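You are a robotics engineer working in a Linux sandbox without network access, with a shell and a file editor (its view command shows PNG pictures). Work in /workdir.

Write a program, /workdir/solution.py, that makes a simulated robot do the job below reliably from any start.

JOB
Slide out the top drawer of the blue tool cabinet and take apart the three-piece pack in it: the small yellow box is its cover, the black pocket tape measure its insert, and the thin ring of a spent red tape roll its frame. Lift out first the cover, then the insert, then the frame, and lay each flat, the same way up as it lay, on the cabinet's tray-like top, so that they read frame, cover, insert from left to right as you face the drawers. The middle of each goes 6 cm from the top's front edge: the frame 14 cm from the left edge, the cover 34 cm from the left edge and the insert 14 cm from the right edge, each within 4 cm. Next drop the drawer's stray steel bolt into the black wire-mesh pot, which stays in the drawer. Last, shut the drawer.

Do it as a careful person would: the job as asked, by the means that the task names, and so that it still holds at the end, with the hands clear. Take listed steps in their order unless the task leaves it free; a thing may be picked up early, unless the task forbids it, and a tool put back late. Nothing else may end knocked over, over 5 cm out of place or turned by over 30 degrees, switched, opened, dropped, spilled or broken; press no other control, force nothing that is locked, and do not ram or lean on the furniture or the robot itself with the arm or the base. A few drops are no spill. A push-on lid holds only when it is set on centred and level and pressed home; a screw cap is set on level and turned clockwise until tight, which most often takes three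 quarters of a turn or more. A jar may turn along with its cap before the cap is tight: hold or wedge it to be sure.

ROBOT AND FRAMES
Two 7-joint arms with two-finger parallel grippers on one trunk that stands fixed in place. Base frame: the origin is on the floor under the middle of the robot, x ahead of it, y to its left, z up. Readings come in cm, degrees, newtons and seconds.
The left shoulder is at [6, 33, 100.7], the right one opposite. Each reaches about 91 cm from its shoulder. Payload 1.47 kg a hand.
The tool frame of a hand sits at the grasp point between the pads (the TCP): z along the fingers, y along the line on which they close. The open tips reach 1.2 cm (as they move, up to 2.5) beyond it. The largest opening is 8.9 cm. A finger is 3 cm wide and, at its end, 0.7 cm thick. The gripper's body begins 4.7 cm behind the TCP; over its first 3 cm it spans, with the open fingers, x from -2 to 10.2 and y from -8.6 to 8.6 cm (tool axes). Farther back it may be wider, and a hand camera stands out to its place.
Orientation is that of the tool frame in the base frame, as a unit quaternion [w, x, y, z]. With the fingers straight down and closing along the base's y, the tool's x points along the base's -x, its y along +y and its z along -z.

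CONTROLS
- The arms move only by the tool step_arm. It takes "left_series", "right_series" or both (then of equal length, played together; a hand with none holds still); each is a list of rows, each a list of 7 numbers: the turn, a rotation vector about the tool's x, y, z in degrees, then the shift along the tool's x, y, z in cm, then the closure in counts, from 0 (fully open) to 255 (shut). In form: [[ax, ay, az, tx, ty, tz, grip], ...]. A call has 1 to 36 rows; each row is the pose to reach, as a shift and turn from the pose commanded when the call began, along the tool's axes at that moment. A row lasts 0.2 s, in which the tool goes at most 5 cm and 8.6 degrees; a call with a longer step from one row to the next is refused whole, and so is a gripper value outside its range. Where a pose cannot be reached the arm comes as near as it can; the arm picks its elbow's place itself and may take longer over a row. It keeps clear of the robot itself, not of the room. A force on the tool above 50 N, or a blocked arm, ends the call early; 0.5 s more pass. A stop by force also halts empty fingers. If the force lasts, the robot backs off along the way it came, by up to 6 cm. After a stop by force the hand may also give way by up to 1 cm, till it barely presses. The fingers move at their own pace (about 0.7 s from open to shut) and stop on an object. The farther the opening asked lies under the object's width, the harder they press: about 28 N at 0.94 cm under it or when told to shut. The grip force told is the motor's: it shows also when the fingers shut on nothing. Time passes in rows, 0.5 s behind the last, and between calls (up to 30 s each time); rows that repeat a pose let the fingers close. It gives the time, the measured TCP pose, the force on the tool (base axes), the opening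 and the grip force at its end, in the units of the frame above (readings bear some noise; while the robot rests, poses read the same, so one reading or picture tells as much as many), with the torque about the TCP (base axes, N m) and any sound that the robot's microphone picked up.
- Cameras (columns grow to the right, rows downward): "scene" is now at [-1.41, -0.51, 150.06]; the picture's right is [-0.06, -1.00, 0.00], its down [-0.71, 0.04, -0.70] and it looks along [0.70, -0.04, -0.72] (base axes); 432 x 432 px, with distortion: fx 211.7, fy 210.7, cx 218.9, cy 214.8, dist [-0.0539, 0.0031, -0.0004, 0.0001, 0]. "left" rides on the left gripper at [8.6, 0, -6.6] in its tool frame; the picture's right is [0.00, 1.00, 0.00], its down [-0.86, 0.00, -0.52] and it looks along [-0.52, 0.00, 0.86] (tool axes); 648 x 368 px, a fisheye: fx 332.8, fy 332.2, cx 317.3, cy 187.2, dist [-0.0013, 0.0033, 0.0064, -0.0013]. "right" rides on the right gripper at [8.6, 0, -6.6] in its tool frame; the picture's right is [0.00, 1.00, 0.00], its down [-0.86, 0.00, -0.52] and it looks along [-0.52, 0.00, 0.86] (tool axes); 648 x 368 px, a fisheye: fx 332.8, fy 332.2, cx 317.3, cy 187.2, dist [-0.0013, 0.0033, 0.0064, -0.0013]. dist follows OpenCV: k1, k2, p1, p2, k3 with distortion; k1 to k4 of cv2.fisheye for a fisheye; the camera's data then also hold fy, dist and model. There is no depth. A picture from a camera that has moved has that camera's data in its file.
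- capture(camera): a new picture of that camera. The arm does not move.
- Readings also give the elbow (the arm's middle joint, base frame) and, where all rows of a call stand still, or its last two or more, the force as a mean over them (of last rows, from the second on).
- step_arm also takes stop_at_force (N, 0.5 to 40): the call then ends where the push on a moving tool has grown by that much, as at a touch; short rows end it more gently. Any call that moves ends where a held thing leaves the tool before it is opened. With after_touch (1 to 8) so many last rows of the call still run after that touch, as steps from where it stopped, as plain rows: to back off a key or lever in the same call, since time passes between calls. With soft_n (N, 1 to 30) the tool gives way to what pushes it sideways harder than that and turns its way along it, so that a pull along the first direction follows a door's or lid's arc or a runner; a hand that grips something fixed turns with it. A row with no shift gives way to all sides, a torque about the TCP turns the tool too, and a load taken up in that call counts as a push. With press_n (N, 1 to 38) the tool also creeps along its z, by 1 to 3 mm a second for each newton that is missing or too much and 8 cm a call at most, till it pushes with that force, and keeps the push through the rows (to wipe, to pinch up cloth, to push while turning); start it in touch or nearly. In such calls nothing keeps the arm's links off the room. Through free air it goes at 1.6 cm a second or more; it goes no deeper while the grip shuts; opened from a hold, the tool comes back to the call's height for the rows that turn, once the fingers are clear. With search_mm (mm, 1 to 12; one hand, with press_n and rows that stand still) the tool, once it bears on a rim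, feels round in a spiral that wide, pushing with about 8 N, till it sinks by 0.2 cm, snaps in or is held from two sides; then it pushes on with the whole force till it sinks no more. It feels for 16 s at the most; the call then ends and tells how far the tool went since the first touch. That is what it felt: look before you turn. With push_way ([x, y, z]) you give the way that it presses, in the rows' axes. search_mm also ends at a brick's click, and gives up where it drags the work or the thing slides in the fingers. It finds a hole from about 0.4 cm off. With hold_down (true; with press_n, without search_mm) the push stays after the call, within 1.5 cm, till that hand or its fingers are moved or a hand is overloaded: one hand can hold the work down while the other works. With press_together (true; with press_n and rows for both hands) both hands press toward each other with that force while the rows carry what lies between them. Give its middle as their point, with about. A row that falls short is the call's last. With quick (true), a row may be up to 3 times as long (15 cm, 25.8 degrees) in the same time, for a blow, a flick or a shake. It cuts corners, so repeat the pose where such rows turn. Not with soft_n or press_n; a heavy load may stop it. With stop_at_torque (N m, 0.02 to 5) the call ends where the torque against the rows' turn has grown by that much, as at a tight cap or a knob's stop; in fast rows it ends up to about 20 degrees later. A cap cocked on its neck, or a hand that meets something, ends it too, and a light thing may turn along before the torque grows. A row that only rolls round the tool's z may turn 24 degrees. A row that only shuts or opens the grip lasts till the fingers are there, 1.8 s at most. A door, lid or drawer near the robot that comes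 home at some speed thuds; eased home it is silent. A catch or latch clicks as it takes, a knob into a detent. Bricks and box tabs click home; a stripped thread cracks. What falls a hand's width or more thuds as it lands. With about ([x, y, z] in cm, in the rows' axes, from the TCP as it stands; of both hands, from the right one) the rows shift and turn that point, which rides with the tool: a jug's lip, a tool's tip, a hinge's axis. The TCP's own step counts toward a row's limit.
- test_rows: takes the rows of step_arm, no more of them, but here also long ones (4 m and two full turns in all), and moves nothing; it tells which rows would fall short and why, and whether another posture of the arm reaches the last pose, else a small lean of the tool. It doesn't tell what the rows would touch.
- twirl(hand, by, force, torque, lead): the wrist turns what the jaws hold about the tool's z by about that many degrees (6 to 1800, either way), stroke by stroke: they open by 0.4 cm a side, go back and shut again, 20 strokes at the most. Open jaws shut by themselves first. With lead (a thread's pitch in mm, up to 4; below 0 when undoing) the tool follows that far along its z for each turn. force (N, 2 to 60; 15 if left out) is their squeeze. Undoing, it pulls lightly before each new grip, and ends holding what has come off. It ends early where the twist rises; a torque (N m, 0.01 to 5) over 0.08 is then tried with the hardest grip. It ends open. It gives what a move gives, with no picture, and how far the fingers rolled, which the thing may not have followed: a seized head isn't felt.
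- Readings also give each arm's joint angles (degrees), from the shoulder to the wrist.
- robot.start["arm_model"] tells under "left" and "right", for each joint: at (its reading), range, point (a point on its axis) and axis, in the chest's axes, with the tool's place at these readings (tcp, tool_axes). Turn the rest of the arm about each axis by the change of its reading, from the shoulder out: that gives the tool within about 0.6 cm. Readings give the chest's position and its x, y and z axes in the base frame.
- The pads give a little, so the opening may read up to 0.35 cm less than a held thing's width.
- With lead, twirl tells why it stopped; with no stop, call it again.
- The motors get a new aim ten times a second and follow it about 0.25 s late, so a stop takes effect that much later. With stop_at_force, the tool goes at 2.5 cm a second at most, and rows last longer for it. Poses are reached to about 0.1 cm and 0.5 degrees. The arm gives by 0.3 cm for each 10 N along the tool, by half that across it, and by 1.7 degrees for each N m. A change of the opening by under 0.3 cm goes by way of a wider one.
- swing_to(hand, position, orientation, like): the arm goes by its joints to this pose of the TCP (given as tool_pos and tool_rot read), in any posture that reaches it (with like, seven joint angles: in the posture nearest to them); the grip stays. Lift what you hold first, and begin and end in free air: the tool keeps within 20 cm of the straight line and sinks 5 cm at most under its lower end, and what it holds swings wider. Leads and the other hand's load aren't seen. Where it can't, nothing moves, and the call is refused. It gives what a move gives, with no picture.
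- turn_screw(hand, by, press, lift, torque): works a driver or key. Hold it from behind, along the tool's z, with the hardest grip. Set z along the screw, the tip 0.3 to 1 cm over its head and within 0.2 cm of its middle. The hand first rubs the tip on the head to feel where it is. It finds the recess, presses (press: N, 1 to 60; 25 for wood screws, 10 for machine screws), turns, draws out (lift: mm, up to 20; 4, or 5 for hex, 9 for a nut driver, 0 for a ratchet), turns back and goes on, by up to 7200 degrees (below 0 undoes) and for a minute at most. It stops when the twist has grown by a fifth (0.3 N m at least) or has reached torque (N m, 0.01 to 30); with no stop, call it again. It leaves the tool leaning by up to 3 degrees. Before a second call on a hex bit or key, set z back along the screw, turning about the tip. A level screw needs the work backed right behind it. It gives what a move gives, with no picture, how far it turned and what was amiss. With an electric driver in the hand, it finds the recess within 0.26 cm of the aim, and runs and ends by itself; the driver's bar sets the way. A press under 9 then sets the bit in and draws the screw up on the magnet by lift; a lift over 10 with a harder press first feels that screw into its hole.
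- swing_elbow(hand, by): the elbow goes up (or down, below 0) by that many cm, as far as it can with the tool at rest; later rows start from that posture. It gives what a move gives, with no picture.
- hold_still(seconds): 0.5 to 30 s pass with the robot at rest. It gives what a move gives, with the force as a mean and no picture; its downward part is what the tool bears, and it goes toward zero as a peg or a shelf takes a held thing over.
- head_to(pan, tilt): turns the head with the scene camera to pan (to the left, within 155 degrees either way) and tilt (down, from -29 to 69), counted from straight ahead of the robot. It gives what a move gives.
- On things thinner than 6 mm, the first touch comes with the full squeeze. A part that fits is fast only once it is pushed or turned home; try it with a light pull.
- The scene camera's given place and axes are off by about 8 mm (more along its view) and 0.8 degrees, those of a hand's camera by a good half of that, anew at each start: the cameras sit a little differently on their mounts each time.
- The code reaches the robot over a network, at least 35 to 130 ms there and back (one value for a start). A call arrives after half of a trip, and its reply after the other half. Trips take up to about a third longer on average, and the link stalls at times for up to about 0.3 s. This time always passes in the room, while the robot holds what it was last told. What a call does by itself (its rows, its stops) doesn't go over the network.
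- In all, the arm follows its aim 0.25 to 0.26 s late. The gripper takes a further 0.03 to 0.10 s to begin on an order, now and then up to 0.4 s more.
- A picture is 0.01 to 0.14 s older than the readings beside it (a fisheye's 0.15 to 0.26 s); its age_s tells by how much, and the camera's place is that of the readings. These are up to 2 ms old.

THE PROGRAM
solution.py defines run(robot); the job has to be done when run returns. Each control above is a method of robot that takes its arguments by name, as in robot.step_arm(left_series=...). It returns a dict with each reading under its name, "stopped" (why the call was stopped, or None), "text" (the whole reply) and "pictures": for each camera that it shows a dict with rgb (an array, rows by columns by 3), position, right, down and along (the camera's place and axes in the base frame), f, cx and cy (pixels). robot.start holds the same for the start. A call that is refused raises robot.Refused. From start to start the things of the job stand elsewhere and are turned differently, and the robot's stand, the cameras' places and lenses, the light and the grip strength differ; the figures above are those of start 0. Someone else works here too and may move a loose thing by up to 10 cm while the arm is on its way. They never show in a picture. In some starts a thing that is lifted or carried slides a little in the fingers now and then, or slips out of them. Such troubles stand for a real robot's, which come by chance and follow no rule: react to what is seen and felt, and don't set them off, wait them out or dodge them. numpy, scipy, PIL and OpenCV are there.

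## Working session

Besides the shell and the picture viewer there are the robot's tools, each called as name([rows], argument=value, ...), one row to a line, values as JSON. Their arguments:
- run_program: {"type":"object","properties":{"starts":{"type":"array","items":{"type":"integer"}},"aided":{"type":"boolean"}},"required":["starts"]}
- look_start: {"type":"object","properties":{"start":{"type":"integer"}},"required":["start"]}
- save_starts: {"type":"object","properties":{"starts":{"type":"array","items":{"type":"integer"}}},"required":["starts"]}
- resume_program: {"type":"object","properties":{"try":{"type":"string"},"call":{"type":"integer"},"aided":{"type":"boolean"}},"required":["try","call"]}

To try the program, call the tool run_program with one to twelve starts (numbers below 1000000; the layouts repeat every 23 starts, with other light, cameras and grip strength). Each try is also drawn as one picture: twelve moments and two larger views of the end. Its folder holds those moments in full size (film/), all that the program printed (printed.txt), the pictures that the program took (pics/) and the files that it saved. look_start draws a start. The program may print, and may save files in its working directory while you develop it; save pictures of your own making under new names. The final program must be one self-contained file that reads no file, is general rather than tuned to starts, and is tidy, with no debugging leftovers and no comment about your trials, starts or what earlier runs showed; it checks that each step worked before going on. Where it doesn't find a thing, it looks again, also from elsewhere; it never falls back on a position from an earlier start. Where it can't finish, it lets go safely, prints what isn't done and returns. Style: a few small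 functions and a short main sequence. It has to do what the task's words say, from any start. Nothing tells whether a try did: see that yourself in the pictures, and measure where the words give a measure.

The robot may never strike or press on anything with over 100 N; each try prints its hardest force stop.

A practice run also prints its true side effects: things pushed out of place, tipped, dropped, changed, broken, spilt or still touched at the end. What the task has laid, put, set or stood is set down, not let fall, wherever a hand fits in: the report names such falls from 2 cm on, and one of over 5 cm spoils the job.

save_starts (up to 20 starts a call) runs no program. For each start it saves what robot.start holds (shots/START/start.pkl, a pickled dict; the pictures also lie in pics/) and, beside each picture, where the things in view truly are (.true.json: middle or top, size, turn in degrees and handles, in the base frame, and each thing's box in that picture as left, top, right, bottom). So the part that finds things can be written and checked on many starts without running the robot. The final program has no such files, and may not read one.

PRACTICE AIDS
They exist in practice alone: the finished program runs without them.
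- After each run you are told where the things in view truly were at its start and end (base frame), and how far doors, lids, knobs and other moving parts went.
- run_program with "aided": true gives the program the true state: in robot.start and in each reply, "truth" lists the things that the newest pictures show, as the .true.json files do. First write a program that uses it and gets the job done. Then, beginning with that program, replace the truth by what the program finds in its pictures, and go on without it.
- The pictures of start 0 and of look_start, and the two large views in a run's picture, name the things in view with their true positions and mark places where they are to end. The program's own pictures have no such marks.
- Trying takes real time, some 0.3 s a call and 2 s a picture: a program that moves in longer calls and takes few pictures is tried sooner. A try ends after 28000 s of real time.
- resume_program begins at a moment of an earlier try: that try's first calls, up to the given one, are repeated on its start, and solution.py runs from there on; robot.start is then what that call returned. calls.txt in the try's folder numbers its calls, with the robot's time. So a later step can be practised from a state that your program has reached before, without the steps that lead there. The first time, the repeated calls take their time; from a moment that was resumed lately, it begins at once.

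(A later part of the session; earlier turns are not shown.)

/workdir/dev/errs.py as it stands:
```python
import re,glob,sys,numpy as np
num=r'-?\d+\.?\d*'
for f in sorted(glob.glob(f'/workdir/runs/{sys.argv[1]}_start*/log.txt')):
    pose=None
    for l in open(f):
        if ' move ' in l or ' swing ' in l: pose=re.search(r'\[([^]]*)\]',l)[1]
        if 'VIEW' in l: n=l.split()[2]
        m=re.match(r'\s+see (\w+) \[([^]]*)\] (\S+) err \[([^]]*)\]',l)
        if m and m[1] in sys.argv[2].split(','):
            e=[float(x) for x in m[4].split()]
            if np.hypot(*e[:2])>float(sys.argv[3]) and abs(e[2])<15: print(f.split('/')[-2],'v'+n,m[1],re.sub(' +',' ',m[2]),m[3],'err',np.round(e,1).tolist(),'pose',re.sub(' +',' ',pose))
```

```bash
cd /workdir && cat src/e_job.py; cat dev/harness.py; cat dev/mk.sh
```

```text
# ---------------------------------------------------------------- finding

def survey(arm):
    """Take a picture, note where the things in it are, and return their names."""
    view, seen = arm.view(), set()
    for name, thing in arm.site.things.items():
        place = locate(view, thing, arm.site.levels(thing))
        if place is not None:
            thing.place = place
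            seen.add(name)
        if thing.place is not None:
            view.hide(thing.corners(0.4))
    return seen


def close_views(thing):
    """Poses that look down at where the thing was last seen, from in front of the top."""
    if thing.place is None:
        return []
    x, y, z = thing.place[:3]
    if z == TRAY_Z:
        return [[min(x - 16, -8), y, SAFE_Z + 6, 0, 45, 0]]
    return [[min(x, -6) - 4 - back, y, SAFE_Z + 2, 0, 28 + 2 * back + 2.3 * max(x, 0), 0] for back in (0, 5)]


def wide_views(arm):
    """Poses that between them show the whole drawer and the front of the top."""
    front, side = arm.site.panel_x, -arm.sign
    return [[front + 13, 0, 112, 0, 28, 0], [front + 4, 12 * side, 112, 0, 28, 0], [-14, 18 * side, 108, 0, 30, 0],
            [front + 10, -10 * side, 108, -30 * side, 35, 0], [-20, 8 * side, SAFE_Z, 0, 55, 0], TOP_VIEW]


def tour(arm, poses):
    """Go to each of the poses that is in reach, pausing at each."""
    for pose in map(arm.unwound, poses):
        if arm.within_reach(pose) and arm.can_follow([raised(arm.pose), pose]):
            arm.travel(pose)
            yield


def find(arm, name):
    """Look from one pose after another until the thing is seen."""
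    thing = arm.site.things[name]
    poses, thing.place = close_views(thing)[:1] + wide_views(arm), None
    if not any(name in survey(arm) for _ in tour(arm, poses)):
        raise Setback(f"the {name} is not to be seen")


def seen_near(arm, thing, place, within):
    """Look for one thing close to where it should be, and note it if it is there."""
    found = locate(arm.view(), thing, [(around(place, within), place[2])])
    if found is not None:
        thing.place = found
    return found is not None


def find_cabinet(site):
    """Find the top roughly with the head's camera, then closely with a hand's."""
    robot, top = site.robot, cabinet_top()
    site.origin, site.heading = np.zeros(3), 0.0
    for arm in site.arms:
        arm.park()
    for pan in (None, 0, -45, 45):
        if pan is not None:
            robot.head_to(pan=pan, tilt=40)
        view = View(robot.capture(camera="scene")["pictures"]["scene"], site.origin, site.heading)
        rough = locate(view, top, [(((20, 130), (-100, 100)), TRAY_Z)], 0.75)
        if rough is not None:
            break
    else:
        raise Setback("the cabinet is not to be seen")
    site.centre_on(rough)
    area = around((TOP_DEPTH / 2, 0), 10)
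    fine = locate(site.arm_for(*DRAWER_SPOT).view(), replace(top, yaws=range(-8, 9)), [(area, TRAY_Z)], 0.3)
    if fine is None:
        raise Setback("the cabinet's top is not where it seemed to be")
    site.centre_on(fine)


# ---------------------------------------------------------------- the drawer

def pull_handle(site):
    """Take the handle with the hand level, and draw the drawer out far enough to reach behind its front."""
    arm = site.arm_for(*DRAWER_SPOT)
    travel = max(20, -arm.shoulder[0] - 40)
    handle = np.array([-HANDLE_DEPTH - site.pulled_out, arm.shoulder[1] + 38 * arm.sign, HANDLE_Z,
                       90 * arm.sign, 0, -90 * arm.sign])
    arm.swing(handle + [-10, 0, 13, 0, 0, 0], like=[12, 10, 0, 130, -115, 72, 52])
    arm.opening = 5.8
    arm.move(handle - [6, 0, 0, 0, 0, 0], pace=1.5)
    try:
        if arm.move(handle, pace=0.5, stop_at_force=8) or not 1.5 < arm.grip(0) < 3.2:
            raise Setback("the hand missed the handle")
        try:
            arm.shift(x=site.pulled_out - travel, pace=1, soft_n=6)
        finally:
            site.pulled_out = -HANDLE_DEPTH - arm.pose[0]
    finally:
        arm.grip(5.8)
        arm.shift(x=-4, pace=1.5)
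        arm.shift(z=18)


def draw_out(site):
    """Hook the shut fingers behind the drawer's front, and draw it to its stop or to just short of the shoulder."""
    arm = site.arm_for(*DRAWER_SPOT)
    travel = min(DRAWER_TRAVEL + 1.5, -arm.shoulder[0] - HANDLE_DEPTH - 7.7)
    hook = np.array([site.panel_x + 3, arm.shoulder[1] + 34 * arm.sign, PANEL_Z + 1.3, 0, 0, 0])
    arm.swing(raised(hook, 12))
    arm.opening = 0
    arm.move(raised(hook, 3), pace=1.5)
    if arm.move(hook, pace=0.5, stop_at_force=6):
        raise Setback("the fingers met something behind the drawer's front")
    arm.move([PANEL_THICKNESS + 1.5 - travel, *hook[1:]], pace=0.6, stop_at_force=12)
    site.pulled_out = PANEL_THICKNESS + 1.5 - arm.pose[0]
    arm.shift(x=1, z=0.5)
    if site.pulled_out < min(travel, DRAWER_TRAVEL) - 2:
        raise Setback("the drawer sticks")


def shut_drawer(site):
    """Push the handle with the shut fingers until the drawer is home."""
    arm = site.arm_for(*DRAWER_SPOT)
    y, z, ahead = arm.shoulder[1] + 36 * arm.sign, HANDLE_Z + 1.6, np.array([1, 0, 0, 0, 0, 0])
    start = np.array([-site.pulled_out - HANDLE_DEPTH - 3.5, y, z, 0, 0, 0])
    home = np.array([-HANDLE_DEPTH - 2.4, y, z, 0, 25, 0])
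    arm.opening = 0
    arm.travel(raised(start, 4))
    if arm.move(start, pace=0.5, stop_at_force=6):
        raise Setback("the fingers met something in front of the drawer")
    if not arm.move(home - 2 * ahead, pace=1.2, stop_at_force=20):
        arm.move(home + 1.5 * ahead, pace=0.2, stop_at_force=10)
    site.pulled_out = max(0, home[0] - arm.pose[0])
    arm.shift(x=-3, pace=1)
    if site.pulled_out > 1:
        raise Setback("the drawer does not shut")


# ---------------------------------------------------------------- the pieces and the bolt

def feel_down(arm, grasp):
    """Go gently to the grasp pose, and tell whether the fingers got there."""
    arm.move(grasp, pace=0.25, stop_at_force=4)
    return np.linalg.norm(arm.pose[:3] - grasp[:3]) < 0.45


def check_grip(arm, name):
    if arm.gap < GRIPS[name].width - 0.5:
        raise Setback(f"the hand does not hold the {name}")


def close_on(arm, name, plan):
    """Go down from over a thing and shut the fingers on it."""
    _, hover, grasp = plan.path[:3]
    width = GRIPS[name].width
    if arm.move(grasp + (hover - grasp) * 0.35, pace=0.5, stop_at_force=4):
        raise Setback(f"the hand met something on the way to the {name}")
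    if not feel_down(arm, grasp):
        arm.grip((plan.opening + width) / 2)
        if not feel_down(arm, grasp):
            raise Setback(f"the fingers do not get down beside the {name}")
    if name == "bolt" and grasp[5]:  # with the hand rolled, the upper finger would pass over it
        arm.grip(width + 0.8)
        arm.shift(z=-1, pace=0.1, stop_at_force=3)
    arm.grip(0)
    check_grip(arm, name)


def close_in(arm, name, plans):
    """Bring the hand over a thing, check its place from there, and plan anew for that place."""
    site, thing = arm.site, arm.site.things[name]
    ignored = (name, "frame") if name == "insert" else (name,)
    arm.travel(choose(arm, plans(arm, name), site.obstacles(*ignored)).path[1])
    if not seen_near(arm, thing, thing.place, 2):
        expected = thing.place
        find(arm, name)
        if np.linalg.norm(thing.place[:3] - expected[:3]) > 1.5:
            raise Setback(f"the {name} has been moved")
    return choose(arm, plans(arm, name), site.obstacles(*ignored))


def shift_clear(arm, name, pinched):
    """Bring a pinched thing to just over an open spot on the drawer's floor."""
    grasp, *way, _, _ = choose(arm, shift_plans(arm.site, name, pinched), arm.site.obstacles(name)).path
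    arm.way_out = None
    for pose in way:
        if arm.move(pose, pace=0.6, stop_at_force=8):
            break
    arm.site.things[name].place[:2] += (arm.pose - grasp)[:2]


def take(arm, name, plans):
    """Grip a thing and lift it. Returns the plan that was followed."""
    plan = close_in(arm, name, plans)
    above, hover, grasp = plan.path[:3]
    if np.abs(arm.pose - hover).max() > 8:
        arm.travel(above)
    arm.opening = plan.opening
    arm.move(hover, pace=1.5)
    arm.way_out = hover
    arm.misses.append(grasp)
    close_on(arm, name, plan)
    arm.misses.pop()
    if not plan.firm:
        shift_clear(arm, name, plan)
        raise Setback(f"the {name} had to be shifted into the open first")
    arm.rise()
    return plan


def is_laid(site, name):
    piece = site.things[name]
    return (piece.place[2] == TRAY_Z and np.hypot(*(piece.place[:2] - [FROM_FRONT, GOAL_Y[name]])) < 3
            and piece.corners()[:, 0].min() > RIM_WIDTH - 0.2)


def lay_out(site, name):
    """Unless a piece lies at its spot on the top, move it there, set it down by touch and look at it."""
    spot = [FROM_FRONT, GOAL_Y[name], TRAY_Z]
    arm = site.arm_for(*spot[:2])
    find(arm, name)
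    if is_laid(site, name):
        return
    above, release = take(arm, name, piece_plans).path[-2:]
    arm.move(above, pace=2)
    check_grip(arm, name)
    arm.move(raised(release, -1), pace=0.25, stop_at_force=3)
    arm.grip(max(arm.gap + 2, GRIPS[name].opening))
    arm.move(raised(release, 9), pace=1)
    arm.grip(WIDE_OPEN)
    if not (seen_near(arm, site.things[name], spot, 5) and is_laid(site, name)):
        raise Setback(f"the {name} does not lie at its spot")


def check_pieces(site):
    """Look over the top, and see to any piece that does not seem to lie at its spot."""
    arm = site.arm_for(*DRAWER_SPOT)
    seen = [name for _ in tour(arm, [TOP_VIEW]) for name in survey(arm)]
    for name in GOAL_Y:
        if not (name in seen and is_laid(site, name)):
            lay_out(site, name)


def bolt_in_pot(arm):
    pot = arm.site.things["pot"]
    find(arm, "pot")
    return any(seen_near(arm, glint(), pot.place, 2.4) for _ in tour(arm, close_views(pot)))


def drop_bolt(site):
    """Take the bolt, let it fall into the pot, and see that it is there."""
    arm, bolt = site.arm_for(*DRAWER_SPOT), site.things["bolt"]
    if bolt.place is None and bolt_in_pot(arm):
        return
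    find(arm, "pot")
    find(arm, "bolt")
    grasp = take(arm, "bolt", pinch_plans).path[-1]
    bolt.place[3] += wrap(grasp[3] - bolt.place[3], 180)  # the pads have set it square
    load, head = (bolt.corners() - grasp[:3]) @ attitude(grasp), spin(bolt.place[3])[:, 0] @ attitude(grasp)
    find(arm, "pot")
    bolt.place = None
    above, drop = choose(arm, drop_plans(arm, load, head), site.obstacles(), load).path
    arm.travel(above)
    arm.move(drop, pace=0.5, stop_at_force=4)
    check_grip(arm, "bolt")
    arm.grip(GRIPS["bolt"].opening)
    arm.rise()
    arm.opening = WIDE_OPEN
    if not bolt_in_pot(arm):
        raise Setback("the bolt is not in the pot")


# ---------------------------------------------------------------- the job

def recover(site):
    """Get the hands free and up, setting down by touch what one still holds."""
    for arm in site.arms:
        if arm.opening == 0 and arm.gap > 0.3:
            if arm.way_out is None:
                arm.move([*arm.pose[:2], FLOOR_Z, *arm.pose[3:]], pace=0.4, stop_at_force=3)
            arm.grip(arm.gap + 1.5)
        arm.rise()
        arm.opening = WIDE_OPEN


def persist(site, step, *details):
    """Try a step until it works, twelve times at most, and tell whether it did."""
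    for _ in range(12):
        try:
            try:
                step(site, *details)
            finally:
                recover(site)
            return True
        except (Setback, site.robot.Refused) as trouble:
            print("Setback:", trouble)
    return False


def run(robot):
    site = Site(robot)
    steps = [("find the cabinet", find_cabinet), ("pull the handle", pull_handle), ("draw the drawer out", draw_out),
             *((f"lay out the {name}", lay_out, name) for name in ("cover", "insert", "frame")),
             ("drop the bolt into the pot", drop_bolt), ("check the pieces", check_pieces),
             ("shut the drawer", shut_drawer), ("check the pieces once more", check_pieces)]
    while steps and persist(site, *steps[0][1:]):
        steps.pop(0)
    print("Not done: " + "; ".join(step[0] for step in steps) if steps else "The job is done.")


# ===== dev harness
import pickle, time, builtins
np.set_printoptions(precision=2, suppress=True, linewidth=220)
_log=open('log.txt','w'); _G={'n':0,'calls':0}
def log(*a): builtins.print(*a,file=_log,flush=True)
def print(*a): log('PRINT',*a); builtins.print(*[str(x)[:150] for x in a])
_N={'cover':'washer box','frame':'spent tape roll','insert':'tape measure','marker':'marker pen','pot':'pen pot','bolt':'bolt'}
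def _truth(site,r):
    out={}
    for t in r.get('truth') or []:
        for n,k in _N.items():
            if k in t['name'] and 'foot_top_z' in t: out[n]=np.array([*site.local(t['centre'])[:2],t['foot_top_z'][0],wrap(t['yaw']-site.heading),t['tilt']])
        if 'now' in t and t['name'].startswith('top'): out['D']=t['now']
        if t['name'].endswith('top'): out['top']=np.array([*(site.local(t['top'])-spin(t['yaw']+90-site.heading)@[23,0,0])[:2],t['yaw']+90-site.heading])
    return out
class Spy:
    def __init__(s,r): s._r=r; s.start=r.start; s.Refused=r.Refused
    def __getattr__(s,n):
        f=getattr(s._r,n)
        def g(**k):
            _G['calls']+=1
            try: r=f(**k)
            except s.Refused as e: log('REFUSED',n,e); raise
            if n=='capture': _G['cap']=r
            elif n=='test_rows':
                if 'fall short' in r['text']: log('  short',r['text'][:200].replace('\n',' '))
            else:
                _G['t']=r.get('time_s')
                for k2 in r:
                    if 'sound' in k2 or 'heard' in k2:
                        if r[k2]: log('  SOUND',k2,r[k2])
            return r
        return g
def _wrap(name):
    f=getattr(Arm,name)
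    def g(s,*a,**k):
        try: return f(s,*a,**k)
        finally:
            L=s.readings; h=s.side
            extra=(s.pose-np.array(a[0],float)) if name!='grip' else ''
            log(f"{_G['calls']} t{_G.get('t')} {name} {h}",np.array(a[0],float).round(1),'err',extra,'F',L[h+'_ft_force'],'gap',s.gap,'J',np.round(L[h+'_joint angles']).astype(int),k.get('stop_at_force',''),(L['stopped'] or '').replace('the force on the tool changed by as much as was asked; the commanded pose now lies on the row\'s line, as far along as the tool got','TOUCH')[:250])
    setattr(Arm,name,g)
for _n in('move','grip','swing'): _wrap(_n)
_view=Arm.view
def _v(s):
    v=_view(s); tr=_truth(s.site,_G['cap']); _G['n']+=1; _G['tr']=tr
    pickle.dump(dict(pic=v.lens,origin=s.site.origin,heading=s.site.heading,err=s.lens_error,pose=s.pose,gap=s.gap,D=s.site.pulled_out,truth=tr,known={n:t.place for n,t in s.site.things.items()}),open(f"v{_G['n']:02d}.pkl",'wb'))
    log(_G['calls'],'VIEW',_G['n'],'D',round(s.site.pulled_out,2),' '.join(f'{k[:3]}{np.round(x,1).tolist()}'.replace(' ','') for k,x in tr.items()))
    return v
Arm.view=_v
_locate=locate
def locate(view,thing,levels,step=.15):
    p=_locate(view,thing,levels,step)
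    n=[k for k,t in _G['site'].things.items() if t is thing] or ['top']; tr=_G.get('tr',{}).get(n[0])
    e=''
    if p is not None and tr is not None and n[0]!='top': e=p-tr[:4]; e[3]=wrap(e[3],180) if len(thing.yaws)>1 else 0
    if p is not None or view.score: log('   see',n[0],p,round(float(view.score),2),'err',e)
    return p
_choose=choose
def choose(arm,plans,obstacles,load=()):
    t=time.process_time(); p=_choose(arm,plans,obstacles,load)
    log('   plan cost',round(p.cost,1),'room',round(clearance(np.array([*fill(hand_parts(p.opening)),*load]),p.path,obstacles),2),'open',round(p.opening,1),p.path[-1],round(time.process_time()-t,1),'s'); return p
_Site=Site
def Site(robot):
    _G['site']=s=_Site(robot); return s
_run=run
def run(robot): _run(Spy(robot))
#!/bin/sh
cd /workdir/src; cat a_head.py b_see.py c_arm.py d_plan.py e_job.py > ../solution.py
[ "$1" = final ] || cat ../dev/harness.py >> ../solution.py
python -m py_compile ../solution.py
```

run_program(starts=[122,145,168,153,159,142,143,156,157,144,138,149], aided=true)

```text
start 122: the program ran to its end; ended at 413 s after 192 calls; force stops 0; side effects: none; picture: runs/023_start122/film.png
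truly, at the start (base frame, cm): top tool cabinet drawer middle [81.2, 0.0, 85.2], slid to 0.0 (shut 0.0, open 37.5); tool cabinet top top [91.8, 0.0, 96.0], turned -90.0 degrees
truly, at the end (base frame, cm): top tool cabinet drawer middle [81.2, 0.0, 85.2], slid to -0.0 (shut 0.0, open 37.5); washer box middle [76.8, 0.4, 97.5], turned 164.0 degrees; tool cabinet top top [91.8, 0.0, 96.0], turned -90.0 degrees; pocket tape measure middle [74.7, -19.7, 97.3], turned 180.0 degrees; spent tape roll middle [76.5, 20.5, 97.0], turned -174.0 degrees
truly, parts that move: top tool cabinet drawer slides from 0 (shut) to 375 (open) mm: 0 at the start, 0 to 375 on the way, -0 at the end; second tool cabinet drawer slides from 0 (shut) to 375 (open) mm: 0 at the start, 0 to 0 on the way, 0 at the end; third tool cabinet drawer slides from 0 (shut) to 375 (open) mm: 0 at the start, 0 to 0 on the way, 0 at the end
Setback: the bolt had to be shifted into the open first
Setback: the hand does not hold the bolt
The job is done.

start 145: the program ran to its end; ended at 428 s after 200 calls; force stops 0; side effects: none; picture: runs/023_start145/film.png
truly, at the start (base frame, cm): top tool cabinet drawer middle [81.2, 0.0, 85.2], slid to 0.0 (shut 0.0, open 37.5); tool cabinet top top [91.8, 0.0, 96.0], turned -90.0 degrees
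truly, at the end (base frame, cm): top tool cabinet drawer middle [81.2, 0.0, 85.2], slid to -0.0 (shut 0.0, open 37.5); washer box middle [76.9, 0.5, 97.5], turned 167.0 degrees; tool cabinet top top [91.8, 0.0, 96.0], turned -90.0 degrees; pocket tape measure middle [75.2, -19.7, 97.3], turned -179.0 degrees; spent tape roll middle [76.3, 20.6, 97.0], turned -170.0 degrees
truly, parts that move: top tool cabinet drawer slides from 0 (shut) to 375 (open) mm: 0 at the start, 0 to 375 on the way, -0 at the end; second tool cabinet drawer slides from 0 (shut) to 375 (open) mm: 0 at the start, 0 to 0 on the way, 0 at the end; third tool cabinet drawer slides from 0 (shut) to 375 (open) mm: 0 at the start, 0 to 0 on the way, 0 at the end
Setback: the bolt had to be shifted into the open first
Setback: the fingers do not get down beside the bolt
The job is done.

start 168: the program ran to its end; ended at 372 s after 176 calls; force stops 0; side effects: none; picture: runs/023_start168/film.png
truly, at the start (base frame, cm): top tool cabinet drawer middle [81.2, 0.0, 85.2], slid to 0.0 (shut 0.0, open 37.5); tool cabinet top top [91.8, 0.0, 96.0], turned -90.0 degrees
truly, at the end (base frame, cm): top tool cabinet drawer middle [81.2, 0.0, 85.2], slid to -0.0 (shut 0.0, open 37.5); washer box middle [76.5, 0.6, 97.5], turned 165.0 degrees; tool cabinet top top [91.8, 0.0, 96.0], turned -90.0 degrees; pocket tape measure middle [74.5, -19.3, 97.3], turned -180.0 degrees; spent tape roll middle [76.1, 20.9, 97.0], turned -175.0 degrees
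truly, parts that move: top tool cabinet drawer slides from 0 (shut) to 375 (open) mm: 0 at the start, 0 to 375 on the way, -0 at the end; second tool cabinet drawer slides from 0 (shut) to 375 (open) mm: 0 at the start, 0 to 0 on the way, 0 at the end; third tool cabinet drawer slides from 0 (shut) to 375 (open) mm: 0 at the start, 0 to 0 on the way, 0 at the end
Setback: the bolt had to be shifted into the open first
The job is done.

start 153: the program ran to its end; ended at 368 s after 175 calls; force stops 0; side effects: none; picture: runs/023_start153/film.png
truly, at the start (base frame, cm): top tool cabinet drawer middle [81.2, 5.0, 85.2], slid to 0.0 (shut 0.0, open 37.5); tool cabinet top top [91.8, 5.0, 96.0], turned -90.0 degrees
truly, at the end (base frame, cm): top tool cabinet drawer middle [81.2, 5.0, 85.2], slid to -0.0 (shut 0.0, open 37.5); washer box middle [75.5, 4.7, 97.5], turned 179.0 degrees; tool cabinet top top [91.8, 5.0, 96.0], turned -90.0 degrees; pocket tape measure middle [75.0, -15.2, 97.3], turned 179.0 degrees; spent tape roll middle [75.8, 24.5, 97.0], turned -179.0 degrees; bolt middle [90.9, -12.3, 83.1], turned -12.0 degrees; pen pot middle [91.0, -11.0, 86.8], turned -7.0 degrees
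truly, parts that move: top tool cabinet drawer slides from 0 (shut) to 375 (open) mm: 0 at the start, 0 to 375 on the way, -0 at the end; second tool cabinet drawer slides from 0 (shut) to 375 (open) mm: 0 at the start, 0 to 0 on the way, 0 at the end; third tool cabinet drawer slides from 0 (shut) to 375 (open) mm: 0 at the start, 0 to 0 on the way, 0 at the end
Setback: the right hand did not get through: stopped in row 11 (right hand): the held thing left the tool; the commanded pose is now the measured one
Setback: the bolt had to be shifted into the open first
The job is done.

start 159: the program ran to its end; ended at 447 s after 220 calls; force stops 0; side effects: none; picture: runs/023_start159/film.png
truly, at the start (base frame, cm): top tool cabinet drawer middle [86.2, 0.0, 85.2], slid to 0.0 (shut 0.0, open 37.5); tool cabinet top top [96.8, 0.0, 96.0], turned -90.0 degrees
truly, at the end (base frame, cm): top tool cabinet drawer middle [86.2, 0.0, 85.2], slid to -0.0 (shut 0.0, open 37.5); washer box middle [81.0, 0.3, 97.5], turned -179.0 degrees; tool cabinet top top [96.8, 0.0, 96.0], turned -90.0 degrees; pocket tape measure middle [80.1, -19.7, 97.3], turned -180.0 degrees; spent tape roll middle [81.3, 20.6, 97.0], turned -173.0 degrees
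truly, parts that move: top tool cabinet drawer slides from 0 (shut) to 375 (open) mm: 0 at the start, 0 to 375 on the way, -0 at the end; second tool cabinet drawer slides from 0 (shut) to 375 (open) mm: 0 at the start, 0 to 0 on the way, 0 at the end; third tool cabinet drawer slides from 0 (shut) to 375 (open) mm: 0 at the start, 0 to 0 on the way, 0 at the end
Setback: the bolt had to be shifted into the open first
Setback: the bolt had to be shifted into the open first
Setback: the bolt had to be shifted into the open first
The job is done.

start 142: the program ran to its end; ended at 438 s after 200 calls; force stops 0; side effects: none; picture: runs/023_start142/film.png
truly, at the start (base frame, cm): top tool cabinet drawer middle [81.2, 5.0, 85.2], slid to 0.0 (shut 0.0, open 37.5); tool cabinet top top [91.8, 5.0, 96.0], turned -90.0 degrees
truly, at the end (base frame, cm): top tool cabinet drawer middle [81.2, 5.0, 85.2], slid to -0.0 (shut 0.0, open 37.5); washer box middle [76.4, 4.9, 97.5], turned -179.0 degrees; tool cabinet top top [91.8, 5.0, 96.0], turned -90.0 degrees; pocket tape measure middle [75.3, -15.1, 97.3], turned -180.0 degrees; spent tape roll middle [76.1, 24.7, 97.0], turned 176.0 degrees; pen pot middle [101.0, -20.9, 86.8], turned 90.0 degrees
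truly, parts that move: top tool cabinet drawer slides from 0 (shut) to 375 (open) mm: 0 at the start, 0 to 375 on the way, -0 at the end; second tool cabinet drawer slides from 0 (shut) to 375 (open) mm: 0 at the start, 0 to 0 on the way, 0 at the end; third tool cabinet drawer slides from 0 (shut) to 375 (open) mm: 0 at the start, 0 to 0 on the way, 0 at the end; fourth tool cabinet drawer slides from 0 (shut) to 375 (open) mm: 0 at the start, 0 to 0 on the way, 0 at the end
Setback: the bolt had to be shifted into the open first
Setback: the right hand did not get through: stopped in row 9 (right hand): the held thing left the tool; the commanded pose is now the measured one
Setback: the bolt had to be shifted into the open first
The job is done.

start 143: the program ran to its end; ended at 326 s after 151 calls; force stops 0; side effects: none; picture: runs/023_start143/film.png
truly, at the start (base frame, cm): top tool cabinet drawer middle [57.4, -57.4, 85.2], slid to 0.0 (shut 0.0, open 37.5); tool cabinet top top [64.9, -64.9, 96.0], turned -135.0 degrees
truly, at the end (base frame, cm): top tool cabinet drawer middle [57.4, -57.4, 85.2], slid to -0.0 (shut 0.0, open 37.5); washer box middle [53.2, -54.3, 97.5], turned 134.0 degrees; tool cabinet top top [64.9, -64.9, 96.0], turned -135.0 degrees; pocket tape measure middle [38.2, -67.5, 97.3], turned 135.0 degrees; spent tape roll middle [68.2, -39.1, 97.0], turned 135.0 degrees
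truly, parts that move: top tool cabinet drawer slides from 0 (shut) to 375 (open) mm: 0 at the start, 0 to 295.7 on the way, -0 at the end; second tool cabinet drawer slides from 0 (shut) to 375 (open) mm: 0 at the start, 0 to 0 on the way, 0 at the end; third tool cabinet drawer slides from 0 (shut) to 375 (open) mm: 0 at the start, 0 to 0 on the way, 0 at the end; fourth tool cabinet drawer slides from 0 (shut) to 375 (open) mm: 0 at the start, 0 to 0 on the way, 0 at the end
Setback: the bolt had to be shifted into the open first
The job is done.

start 156: the program ran to its end; ended at 369 s after 185 calls; force stops 0; side effects: none; picture: runs/023_start156/film.png
truly, at the start (base frame, cm): top tool cabinet drawer middle [64.5, -57.4, 85.2], slid to 0.0 (shut 0.0, open 37.5); tool cabinet top top [72.0, -64.9, 96.0], turned -135.0 degrees
truly, at the end (base frame, cm): top tool cabinet drawer middle [64.5, -57.4, 85.2], slid to -0.0 (shut 0.0, open 37.5); washer box middle [61.2, -53.7, 97.5], turned 135.0 degrees; tool cabinet top top [72.0, -64.9, 96.0], turned -135.0 degrees; pocket tape measure middle [46.0, -66.8, 97.3], turned 135.0 degrees; spent tape roll middle [75.2, -39.7, 97.0], turned 130.0 degrees
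truly, parts that move: top tool cabinet drawer slides from 0 (shut) to 375 (open) mm: 0 at the start, 0 to 345.4 on the way, -0 at the end; second tool cabinet drawer slides from 0 (shut) to 375 (open) mm: 0 at the start, 0 to 0 on the way, 0 at the end; third tool cabinet drawer slides from 0 (shut) to 375 (open) mm: 0 at the start, 0 to 0 on the way, 0 at the end
Setback: the bolt had to be shifted into the open first
Setback: the bolt had to be shifted into the open first
The job is done.

start 157: the program ran to its end; ended at 301 s after 143 calls; force stops 0; side effects: none; picture: runs/023_start157/film.png
truly, at the start (base frame, cm): top tool cabinet drawer middle [60.9, -60.9, 85.2], slid to 0.0 (shut 0.0, open 37.5); tool cabinet top top [68.4, -68.4, 96.0], turned -135.0 degrees
truly, at the end (base frame, cm): top tool cabinet drawer middle [60.9, -60.9, 85.2], slid to -0.0 (shut 0.0, open 37.5); washer box middle [56.9, -57.8, 97.5], turned 135.0 degrees; tool cabinet top top [68.4, -68.4, 96.0], turned -135.0 degrees; pocket tape measure middle [41.9, -71.1, 97.3], turned 134.0 degrees; spent tape roll middle [70.9, -43.7, 97.0], turned 134.0 degrees
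truly, parts that move: top tool cabinet drawer slides from 0 (shut) to 375 (open) mm: 0 at the start, 0 to 345.9 on the way, -0 at the end; second tool cabinet drawer slides from 0 (shut) to 375 (open) mm: 0 at the start, 0 to 0 on the way, 0 at the end; third tool cabinet drawer slides from 0 (shut) to 375 (open) mm: 0 at the start, 0 to 0 on the way, 0 at the end; fourth tool cabinet drawer slides from 0 (shut) to 375 (open) mm: 0 at the start, 0 to 0 on the way, 0 at the end
Setback: the fingers do not get down beside the insert
The job is done.

start 144: the program ran to its end; ended at 391 s after 165 calls; force stops 0; side effects: none; picture: runs/023_start144/film.png
truly, at the start (base frame, cm): top tool cabinet drawer middle [86.2, 0.0, 85.2], slid to 0.0 (shut 0.0, open 37.5); tool cabinet top top [96.8, 0.0, 96.0], turned -90.0 degrees
truly, at the end (base frame, cm): top tool cabinet drawer middle [86.2, 0.0, 85.2], slid to -0.0 (shut 0.0, open 37.5); washer box middle [80.6, 0.0, 97.5], turned -180.0 degrees; tool cabinet top top [96.8, 0.0, 96.0], turned -90.0 degrees; pocket tape measure middle [79.3, -20.0, 97.3], turned -179.0 degrees; spent tape roll middle [80.8, 20.2, 97.0], turned -174.0 degrees; pen pot middle [100.3, 3.8, 86.8], turned 112.0 degrees
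truly, parts that move: top tool cabinet drawer slides from 0 (shut) to 375 (open) mm: 0 at the start, 0 to 375 on the way, -0 at the end; second tool cabinet drawer slides from 0 (shut) to 375 (open) mm: 0 at the start, 0 to 0 on the way, 0 at the end; third tool cabinet drawer slides from 0 (shut) to 375 (open) mm: 0 at the start, 0 to 0 on the way, 0 at the end; fourth tool cabinet drawer slides from 0 (shut) to 375 (open) mm: 0 at the start, 0 to 0 on the way, 0 at the end
Setback: the bolt had to be shifted into the open first
The job is done.

start 138: the program ran to its end; ended at 304 s after 134 calls; force stops 0; side effects: none; picture: runs/023_start138/film.png
truly, at the start (base frame, cm): top tool cabinet drawer middle [81.2, 5.0, 85.2], slid to 0.0 (shut 0.0, open 37.5); tool cabinet top top [91.8, 5.0, 96.0], turned -90.0 degrees
truly, at the end (base frame, cm): top tool cabinet drawer middle [81.2, 5.0, 85.2], slid to -0.0 (shut 0.0, open 37.5); washer box middle [75.6, 4.8, 97.5], turned 180.0 degrees; tool cabinet top top [91.8, 5.0, 96.0], turned -90.0 degrees; pocket tape measure middle [74.3, -15.0, 97.3], turned 179.0 degrees; spent tape roll middle [76.0, 24.7, 97.0], turned 175.0 degrees; bolt middle [99.7, -18.4, 83.2], turned 39.0 degrees; pen pot middle [98.7, -17.7, 86.8], turned 80.0 degrees
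truly, parts that move: top tool cabinet drawer slides from 0 (shut) to 375 (open) mm: 0 at the start, 0 to 375 on the way, -0 at the end; second tool cabinet drawer slides from 0 (shut) to 375 (open) mm: 0 at the start, 0 to 0 on the way, 0 at the end; third tool cabinet drawer slides from 0 (shut) to 375 (open) mm: 0 at the start, 0 to 0 on the way, 0 at the end
The job is done.

start 149: the program ran to its end; ended at 331 s after 147 calls; force stops 0; side effects: none; picture: runs/023_start149/film.png
truly, at the start (base frame, cm): top tool cabinet drawer middle [81.2, 5.0, 85.2], slid to 0.0 (shut 0.0, open 37.5); tool cabinet top top [91.8, 5.0, 96.0], turned -90.0 degrees
truly, at the end (base frame, cm): top tool cabinet drawer middle [81.2, 5.0, 85.2], slid to -0.0 (shut 0.0, open 37.5); washer box middle [76.5, 5.2, 97.5], turned 165.0 degrees; tool cabinet top top [91.8, 5.0, 96.0], turned -90.0 degrees; pocket tape measure middle [74.5, -14.7, 97.3], turned 179.0 degrees; spent tape roll middle [76.3, 25.5, 97.0], turned -175.0 degrees
truly, parts that move: top tool cabinet drawer slides from 0 (shut) to 375 (open) mm: 0 at the start, 0 to 375 on the way, -0 at the end; second tool cabinet drawer slides from 0 (shut) to 375 (open) mm: 0 at the start, 0 to 0 on the way, 0 at the end; third tool cabinet drawer slides from 0 (shut) to 375 (open) mm: 0 at the start, 0 to 0 on the way, 0 at the end
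The job is done.
```

```bash
cd /workdir && python dev/drops.py '023'; python dev/errs.py '023' cover,insert,frame,pot 0.8
```

```text
023_start122 dirOK True head+x True gpitch 0.0 drop [-11.9, -25.6, 96.3, 15.0, 0.0, 0.0] pot [-12.0, -25.5] end [-13.1, -25.9, 82.1] IN
023_start138 dirOK True head+x False gpitch 0.0 drop [-7.9, -22.7, 96.3, 15.0, 0.0, 0.0] pot [-7.7, -22.7] end [-6.2, -23.4, 82.3] IN
023_start142 dirOK True head+x True gpitch 10.0 drop [-5.7, -25.7, 97.0, 15.0, 0.0, 0.0] pot [-6.0, -25.7] end [-5.7, -25.4, 81.5] IN
023_start143 dirOK True head+x False gpitch 0.0 drop [-8.2, -18.5, 96.3, 0.0, 0.0, 0.0] pot [-8.2, -18.3] end [-7.9, -18.3, 81.8] IN
023_start144 dirOK True head+x False gpitch 0.0 drop [-12.8, 2.3, 97.5, 30.0, 60.0, 0.0] pot [-11.3, 3.2] end [-13.1, 2.7, 82.1] IN
023_start145 dirOK True head+x False gpitch 10.0 drop [-12.3, -25.0, 97.0, 15.0, 0.0, 0.0] pot [-12.7, -25.3] end [-11.9, -26.0, 81.5] IN
023_start149 dirOK True head+x True gpitch 0.0 drop [-6.2, -25.1, 96.3, 15.0, 0.0, 0.0] pot [-6.2, -25.1] end [-7.1, -23.6, 81.2] IN
023_start153 dirOK True head+x True gpitch -10.0 drop [-14.4, -15.9, 97.1, 30.0, 0.0, 0.0] pot [-14.6, -16.0] end [-14.8, -17.3, 81.8] IN
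023_start156 dirOK True head+x False gpitch 10.0 drop [-12.0, -13.6, 97.0, 15.0, 0.0, 0.0] pot [-12.3, -13.6] end [-12.9, -12.4, 81.4] IN
023_start157 dirOK True head+x True gpitch 0.0 drop [-2.6, -7.7, 100.8, 90.0, 0.0, 0.0] pot [-2.6, -7.4] end [-2.3, -6.5, 82.0] IN
023_start159 dirOK True head+x False gpitch 0.0 drop [-5.2, -11.3, 97.5, 15.0, 60.0, 0.0] pot [-3.7, -10.9] end [-2.2, -10.7, 81.5] IN
023_start168 dirOK True head+x False gpitch 0.0 drop [-11.9, -25.7, 96.3, 15.0, 0.0, 0.0] pot [-11.8, -25.9] end [-11.7, -27.0, 81.8] IN
023_start142 v26 insert  6.9 -19.95 96. 185.8  0.42 err [1.0, 0.0, 0.0, 6.7] pose -22. 0. 120. 0. 50. 0.
023_start142 v26 pot  -5.16 -25.9 81.9 0.  0.57 err [0.9, -0.3, 0.0, 0.0] pose -22. 0. 120. 0. 50. 0.
023_start142 v27 insert  6.9 -20. 96. 184.4 0.42 err [1.0, -0.0, 0.0, 5.3] pose -22. 0. 120. 0. 50. 0.
023_start143 v12 insert  4.75 -19.65 96. 303.  0.44 err [-1.3, 0.4, 0.0, -57.2] pose -10. -3.4 105.5 -0. 28. 0. 
023_start145 v26 insert  6.7 -19.4 96. 197.  0.43 err [1.0, 0.7, 0.0, 16.8] pose -22. 0. 120. -0. 50. 0.
023_start145 v26 pot -11.69 -25.4 81.9 0.  0.45 err [0.9, 0.1, 0.0, 0.0] pose -22. 0. 120. -0. 50. 0.
023_start145 v28 insert  6.7 -19.5 96. 187.2 0.43 err [1.0, 0.6, 0.0, 7.0] pose -22. 0. 120. -0. 50. 0.
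023_start157 v13 insert  5.1 -18.9 96. 248.6 0.43 err [-0.8, 1.1, 0.0, 69.6] pose -10. -7.8 105.5 0. 28. 0. 
023_start157 v16 insert  4.7 -18.8 96. 268.6 0.42 err [-1.2, 1.2, 0.0, 89.6] pose -10. -7.7 105.5 0. 28. 0. 
023_start157 v17 insert  5.1 -18.9 96. 247.  0.44 err [-0.8, 1.1, 0.0, 68.0] pose -10. -7.7 105.5 0. 28. 0. 
023_start157 v19 frame  6.85 19.05 96. 0.  0.36 err [-0.1, -0.8, 0.0, 0.0] pose -22. 0. 120. -0. 50. 0.
023_start157 v20 frame  6.95 19.05 96. 0.  0.37 err [-0.0, -0.8, 0.0, 0.0] pose -22. 0. 120. -0. 50. 0.
023_start159 v26 insert  6.9 -19.8 96. 187.2 0.41 err [0.8, 0.2, 0.0, 7.5] pose -22. 0. 120. -0. 50. 0.
```

View /workdir/runs/023_start122/film.png

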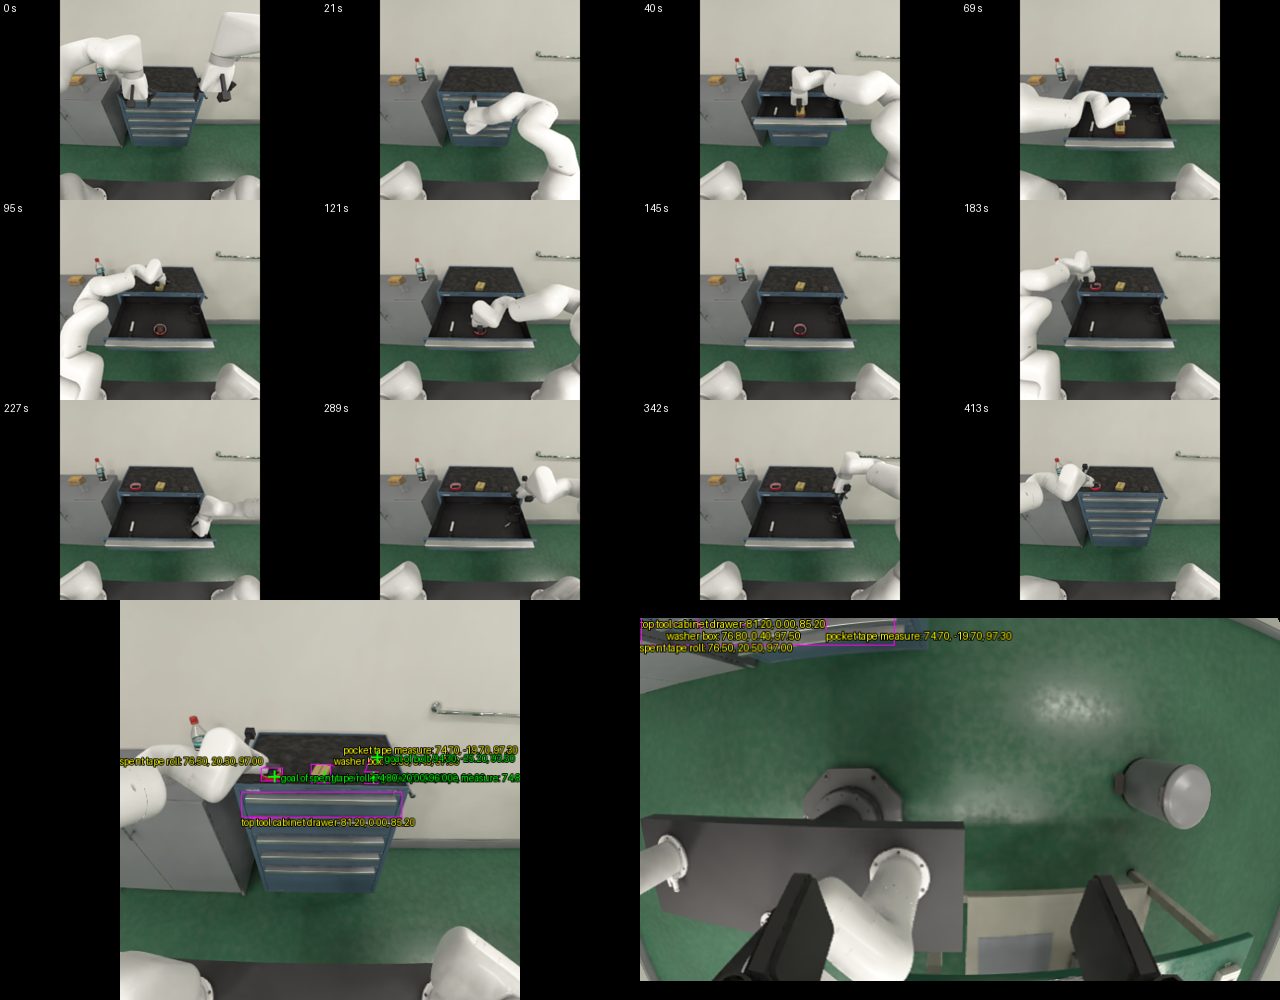

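```bash
cd /workdir && cat dev/lg.sh; dev/lg.sh 023_start157 "do not get down" 12 3 | cut -c1-230; echo; dev/lg.sh 023_start122 "does not hold" 14 2 | cut -c1-230; echo;  dev/lg.sh 023_start145 "do not get down" 12 2 | cut -c1-230
```

```text
#!/bin/sh
# lg.sh run pattern before after
grep -m${5:-1} -B${3:-8} -A${4:-2} "$2" /workdir/runs/$1/log.txt | grep -v "see marker" | sed 's/  */ /g; s/top\[[^]]*\]//; s/mar\[[^]]*\]//; s/; the commanded pose.*//; s/(1 is at the shoulder)//; s/err \[[^]]*\] F/F/' | cut -c1-${W:-190}
44 t102.8 move right [-20.3 0.2 103.5 -1.4 0. 0. ] F [0.5, 0.2, -0.6] gap 8.73 J [ 18 -34 -21 134 -12 78 49] 
45 t105.4 move right [-20.3 0.2 93.5 -1.4 0. 0. ] F [-0.2, 0.2, 0.6] gap 8.73 J [ 18 -30 -25 148 -14 61 50] 
46 VIEW 6 D 35.22 D34.6  ins[-20.7,0.5,81.9,-180.0,0.0] fra[-20.7,0.6,81.9,-180.0,0.0] bol[-12.1,3.3,81.9,-147.0,0.0] pot[-2.6,-7.4,81.9,-148.0,0.0] 
 see insert [-20.52 0.35 81.9 180. ] 0.66 err [ 0.2 -0.13 0. 0. ]
 plan cost 0.0 room 2.34 open 5.2 [ 6. -20. 99.57 -0. 0. 0. ] 0.1 s
48 t107.2 move right [-20.5 0.3 93.5 0. 0. 0. ] F [0.3, 0.0, 0.5] gap 5.26 J [ 18 -30 -25 148 -14 61 48] 
49 t110.8 move right [-20.5 0.3 88.3 0. 0. 0. ] F [0.0, -0.6, -1.4] gap 5.26 J [ 18 -25 -27 154 -15 50 47] 4 
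50 t113.8 move right [-20.5 0.3 85.5 0. 0. 0. ] F [-1.4, 0.9, 1.3] gap 5.26 J [ 18 -22 -28 155 -14 45 47] 4 stopped in row 12 (right hand): TOUCH
51 t115.2 grip right 4.9 err F [0.1, 0.5, 0.9] gap 4.95 J [ 18 -22 -28 155 -14 45 48] 
52 t116.3 move right [-20.5 0.3 85.5 0. 0. 0. ] F [0.1, 0.4, 0.4] gap 4.95 J [ 18 -22 -28 155 -14 45 47] 4 stopped in row 3 (right hand): TOUCH
53 t119.1 move right [-20.5 0.3 93.5 0. 0. 0. ] F [-0.3, 0.1, 0.6] gap 4.95 J [ 17 -30 -24 148 -13 60 48] 
54 t121.5 move right [-20.5 0.4 103.5 -0. -0. 0.1] F [1.2, -0.5, -0.2] gap 4.95 J [ 18 -34 -21 134 -12 78 48] 
PRINT Setback: the fingers do not get down beside the insert
56 t124.0 move right [-24.5 0.3 105.5 0. 28. 0. ] F [0.8, -0.3, -0.6] gap 8.85 J [ 14 -55 0 151 -25 70 64] 
57 VIEW 7 D 35.22 D34.6 cov[7.1,-0.0,96.0,-180.0,0.0]  ins[-20.7,0.5,81.9,-180.0,0.0] fra[-20.7,0.6,81.9,-180.0,0.0] bol[-12.1,3.3,81.9,-147.0,0.0] pot[-2.6,-7.4,81.9,-148.0,0.0] 
 see insert [-20.37 0.2 81.9 180. ] 0.67 err [ 0.35 -0.28 0. 0. ]

 see pot [-11.85 -25.65 81.9 0. ] 0.59 err [ 0.12 -0.11 0. 0. ]
 see bolt [-25.7 -19.45 81.9 117.2 ] 0.69 err [ 0.2 -0.05 0. 0.94]
 plan cost 6.0 room 1.74 open 4.3 [-25.7 -19.45 84.49 -47.8 0. 0. ] 0.1 s
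121 t266.1 move right [-25.7 -19.5 103.5 -47.8 0. 0. ] F [0.2, 0.2, -0.3] gap 8.84 J [ 26 -16 -5 122 -2 74 70] 
122 t268.9 move right [-25.7 -19.5 92.5 -47.8 0. 0. ] F [0.2, 0.0, 1.1] gap 8.84 J [ 26 -11 -5 136 -1 55 70] 
123 VIEW 16 D 38.1 D37.5 cov[7.8,0.2,96.0,164.3,0.0]  ins[5.8,-20.0,96.0,-179.7,0.0] fra[7.4,20.3,96.0,-173.7,0.0] bol[-25.9,-19.4,81.9,-63.7,0.0] pot[-12.0,-25.5,81.9,21.3,0.0] 
 see bolt [-25.8 -19.4 81.9 117.2] 0.73 err [0.1 0. 0. 0.94]
 plan cost 6.0 room 1.83 open 4.3 [-25.8 -19.4 84.49 -47.8 0. 0. ] 0.1 s
126 t270.6 move right [-25.8 -19.4 92.5 -47.8 0. 0. ] F [-0.8, 0.3, -0.4] gap 4.32 J [ 26 -11 -5 136 -1 55 70] 
127 t274.2 move right [-25.8 -19.4 87.3 -47.8 0. 0. ] F [0.3, 0.0, 0.7] gap 4.32 J [ 26 -6 -5 140 -1 46 70] 4 
128 t277.8 move right [-25.8 -19.4 84.5 -47.8 0. 0. ] F [-0.4, 0.4, -0.4] gap 4.32 J [ 25 -3 -5 142 0 40 69] 4 
129 t279.5 grip right 0.0 err F [0.9, -0.6, 0.5] gap 0.0 J [ 25 -3 -5 142 0 40 68] 
130 t282.3 move right [-25.8 -19.4 92.5 -47.8 0. 0. ] F [0.7, -0.3, 0.2] gap 0.0 J [ 25 -11 -4 136 -1 55 69] 
131 t284.6 move right [-25.9 -19.4 103.5 -47.8 -0.1 0.2] F [0.4, -0.2, -0.3] gap 0.0 J [ 28 -16 -6 122 -2 74 70] 
PRINT Setback: the hand does not hold the bolt
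133 t289.0 move right [-15.9 -25.7 105.5 0. 28. 0. ] F [-0.5, 0.4, 0.7] gap 8.85 J [ 28 -20 -15 132 -18 41 24] 
134 VIEW 17 D 38.1 D37.5 cov[7.8,0.2,96.0,164.3,0.0]  ins[5.8,-20.0,96.0,-179.7,0.0] fra[7.4,20.3,96.0,-173.7,0.0] bol[-18.9,-20.3,81.9,-49.7,0.0] pot[-12.0,-25.5,81.9,21.3,0.0]

 plan cost 109.0 room 0.22 open 3.0 [-31.53 -25.54 85.19 114.2 10. 16. ] 4.8 s
133 t276.2 move right [-30.7 -23.5 103.5 -23.5 -9.9 -8.2] F [0.5, 0.6, -0.4] gap 8.86 J [ 10 -16 5 120 1 88 37] 
134 t281.2 move right [-29.8 -24.7 103.5 45.4 0. 3.9] F [-0.5, 0.2, -0.8] gap 8.86 J [ 20 -24 -7 129 1 77 -33] 
135 t286.2 move right [-29. -25.9 103.5 114.2 10. 16. ] F [-0.5, 0.0, -0.4] gap 8.86 J [ 32 -10 -22 114 2 93 -106] 
135 t286.2 move right [-29. -25.9 103.5 114.2 10. 16. ] F [-0.5, 0.0, -0.4] gap 8.86 J [ 32 -10 -22 114 2 93 -106] 
136 t289.0 move right [-29. -25.9 92.8 114.2 10. 16. ] F [-0.2, -0.8, -0.9] gap 3.0 J [ 31 -5 -22 128 3 76 -108] 
137 t292.6 move right [-30.6 -25.6 87.8 114.2 10. 16. ] F [0.1, -0.2, 0.4] gap 3.0 J [ 31 -4 -22 135 4 67 -109] 4 
138 t294.8 move right [-31.5 -25.5 85.2 114.2 10. 16. ] F [-0.2, 0.2, 0.2] gap 3.0 J [ 31 -4 -21 137 4 65 -109] 4 stopped in row 8 (right hand): TOUCH
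139 t296.4 grip right 2.0 err F [-0.7, 0.4, 0.2] gap 2.05 J [ 31 -4 -21 137 4 65 -109] 
140 t298.3 move right [-31.5 -25.5 85.2 114.2 10. 16. ] F [-0.4, 0.0, 0.8] gap 2.05 J [ 31 -3 -21 138 4 64 -109] 4 stopped in row 6 (right hand): TOUCH
141 t301.1 move right [-29. -25.9 92.8 114.2 10. 16. ] F [-0.3, 0.6, 0.3] gap 2.05 J [ 30 -5 -21 128 3 76 -108] 
142 t303.5 move right [-28.9 -26. 103.5 113.9 10. 16. ] F [-0.8, -0.5, 0.1] gap 2.05 J [ 29 -10 -20 114 2 93 -106] 
PRINT Setback: the fingers do not get down beside the bolt
144 t310.8 move right [-16.5 -25. 105.5 0. 28. 0. ] F [0.5, -1.1, 0.7] gap 8.85 J [ 4 -20 6 133 -3 39 12] 
145 VIEW 20 D 38.29 D37.5 cov[7.7,0.1,96.0,166.2,0.0]  ins[5.7,-20.1,96.0,-179.8,0.0] fra[7.4,20.2,96.0,-170.8,0.0] bol[-28.1,-26.7,81.9,-57.8,0.0] pot[-12.7,-25.3,81.9,20.2,0.0]
```

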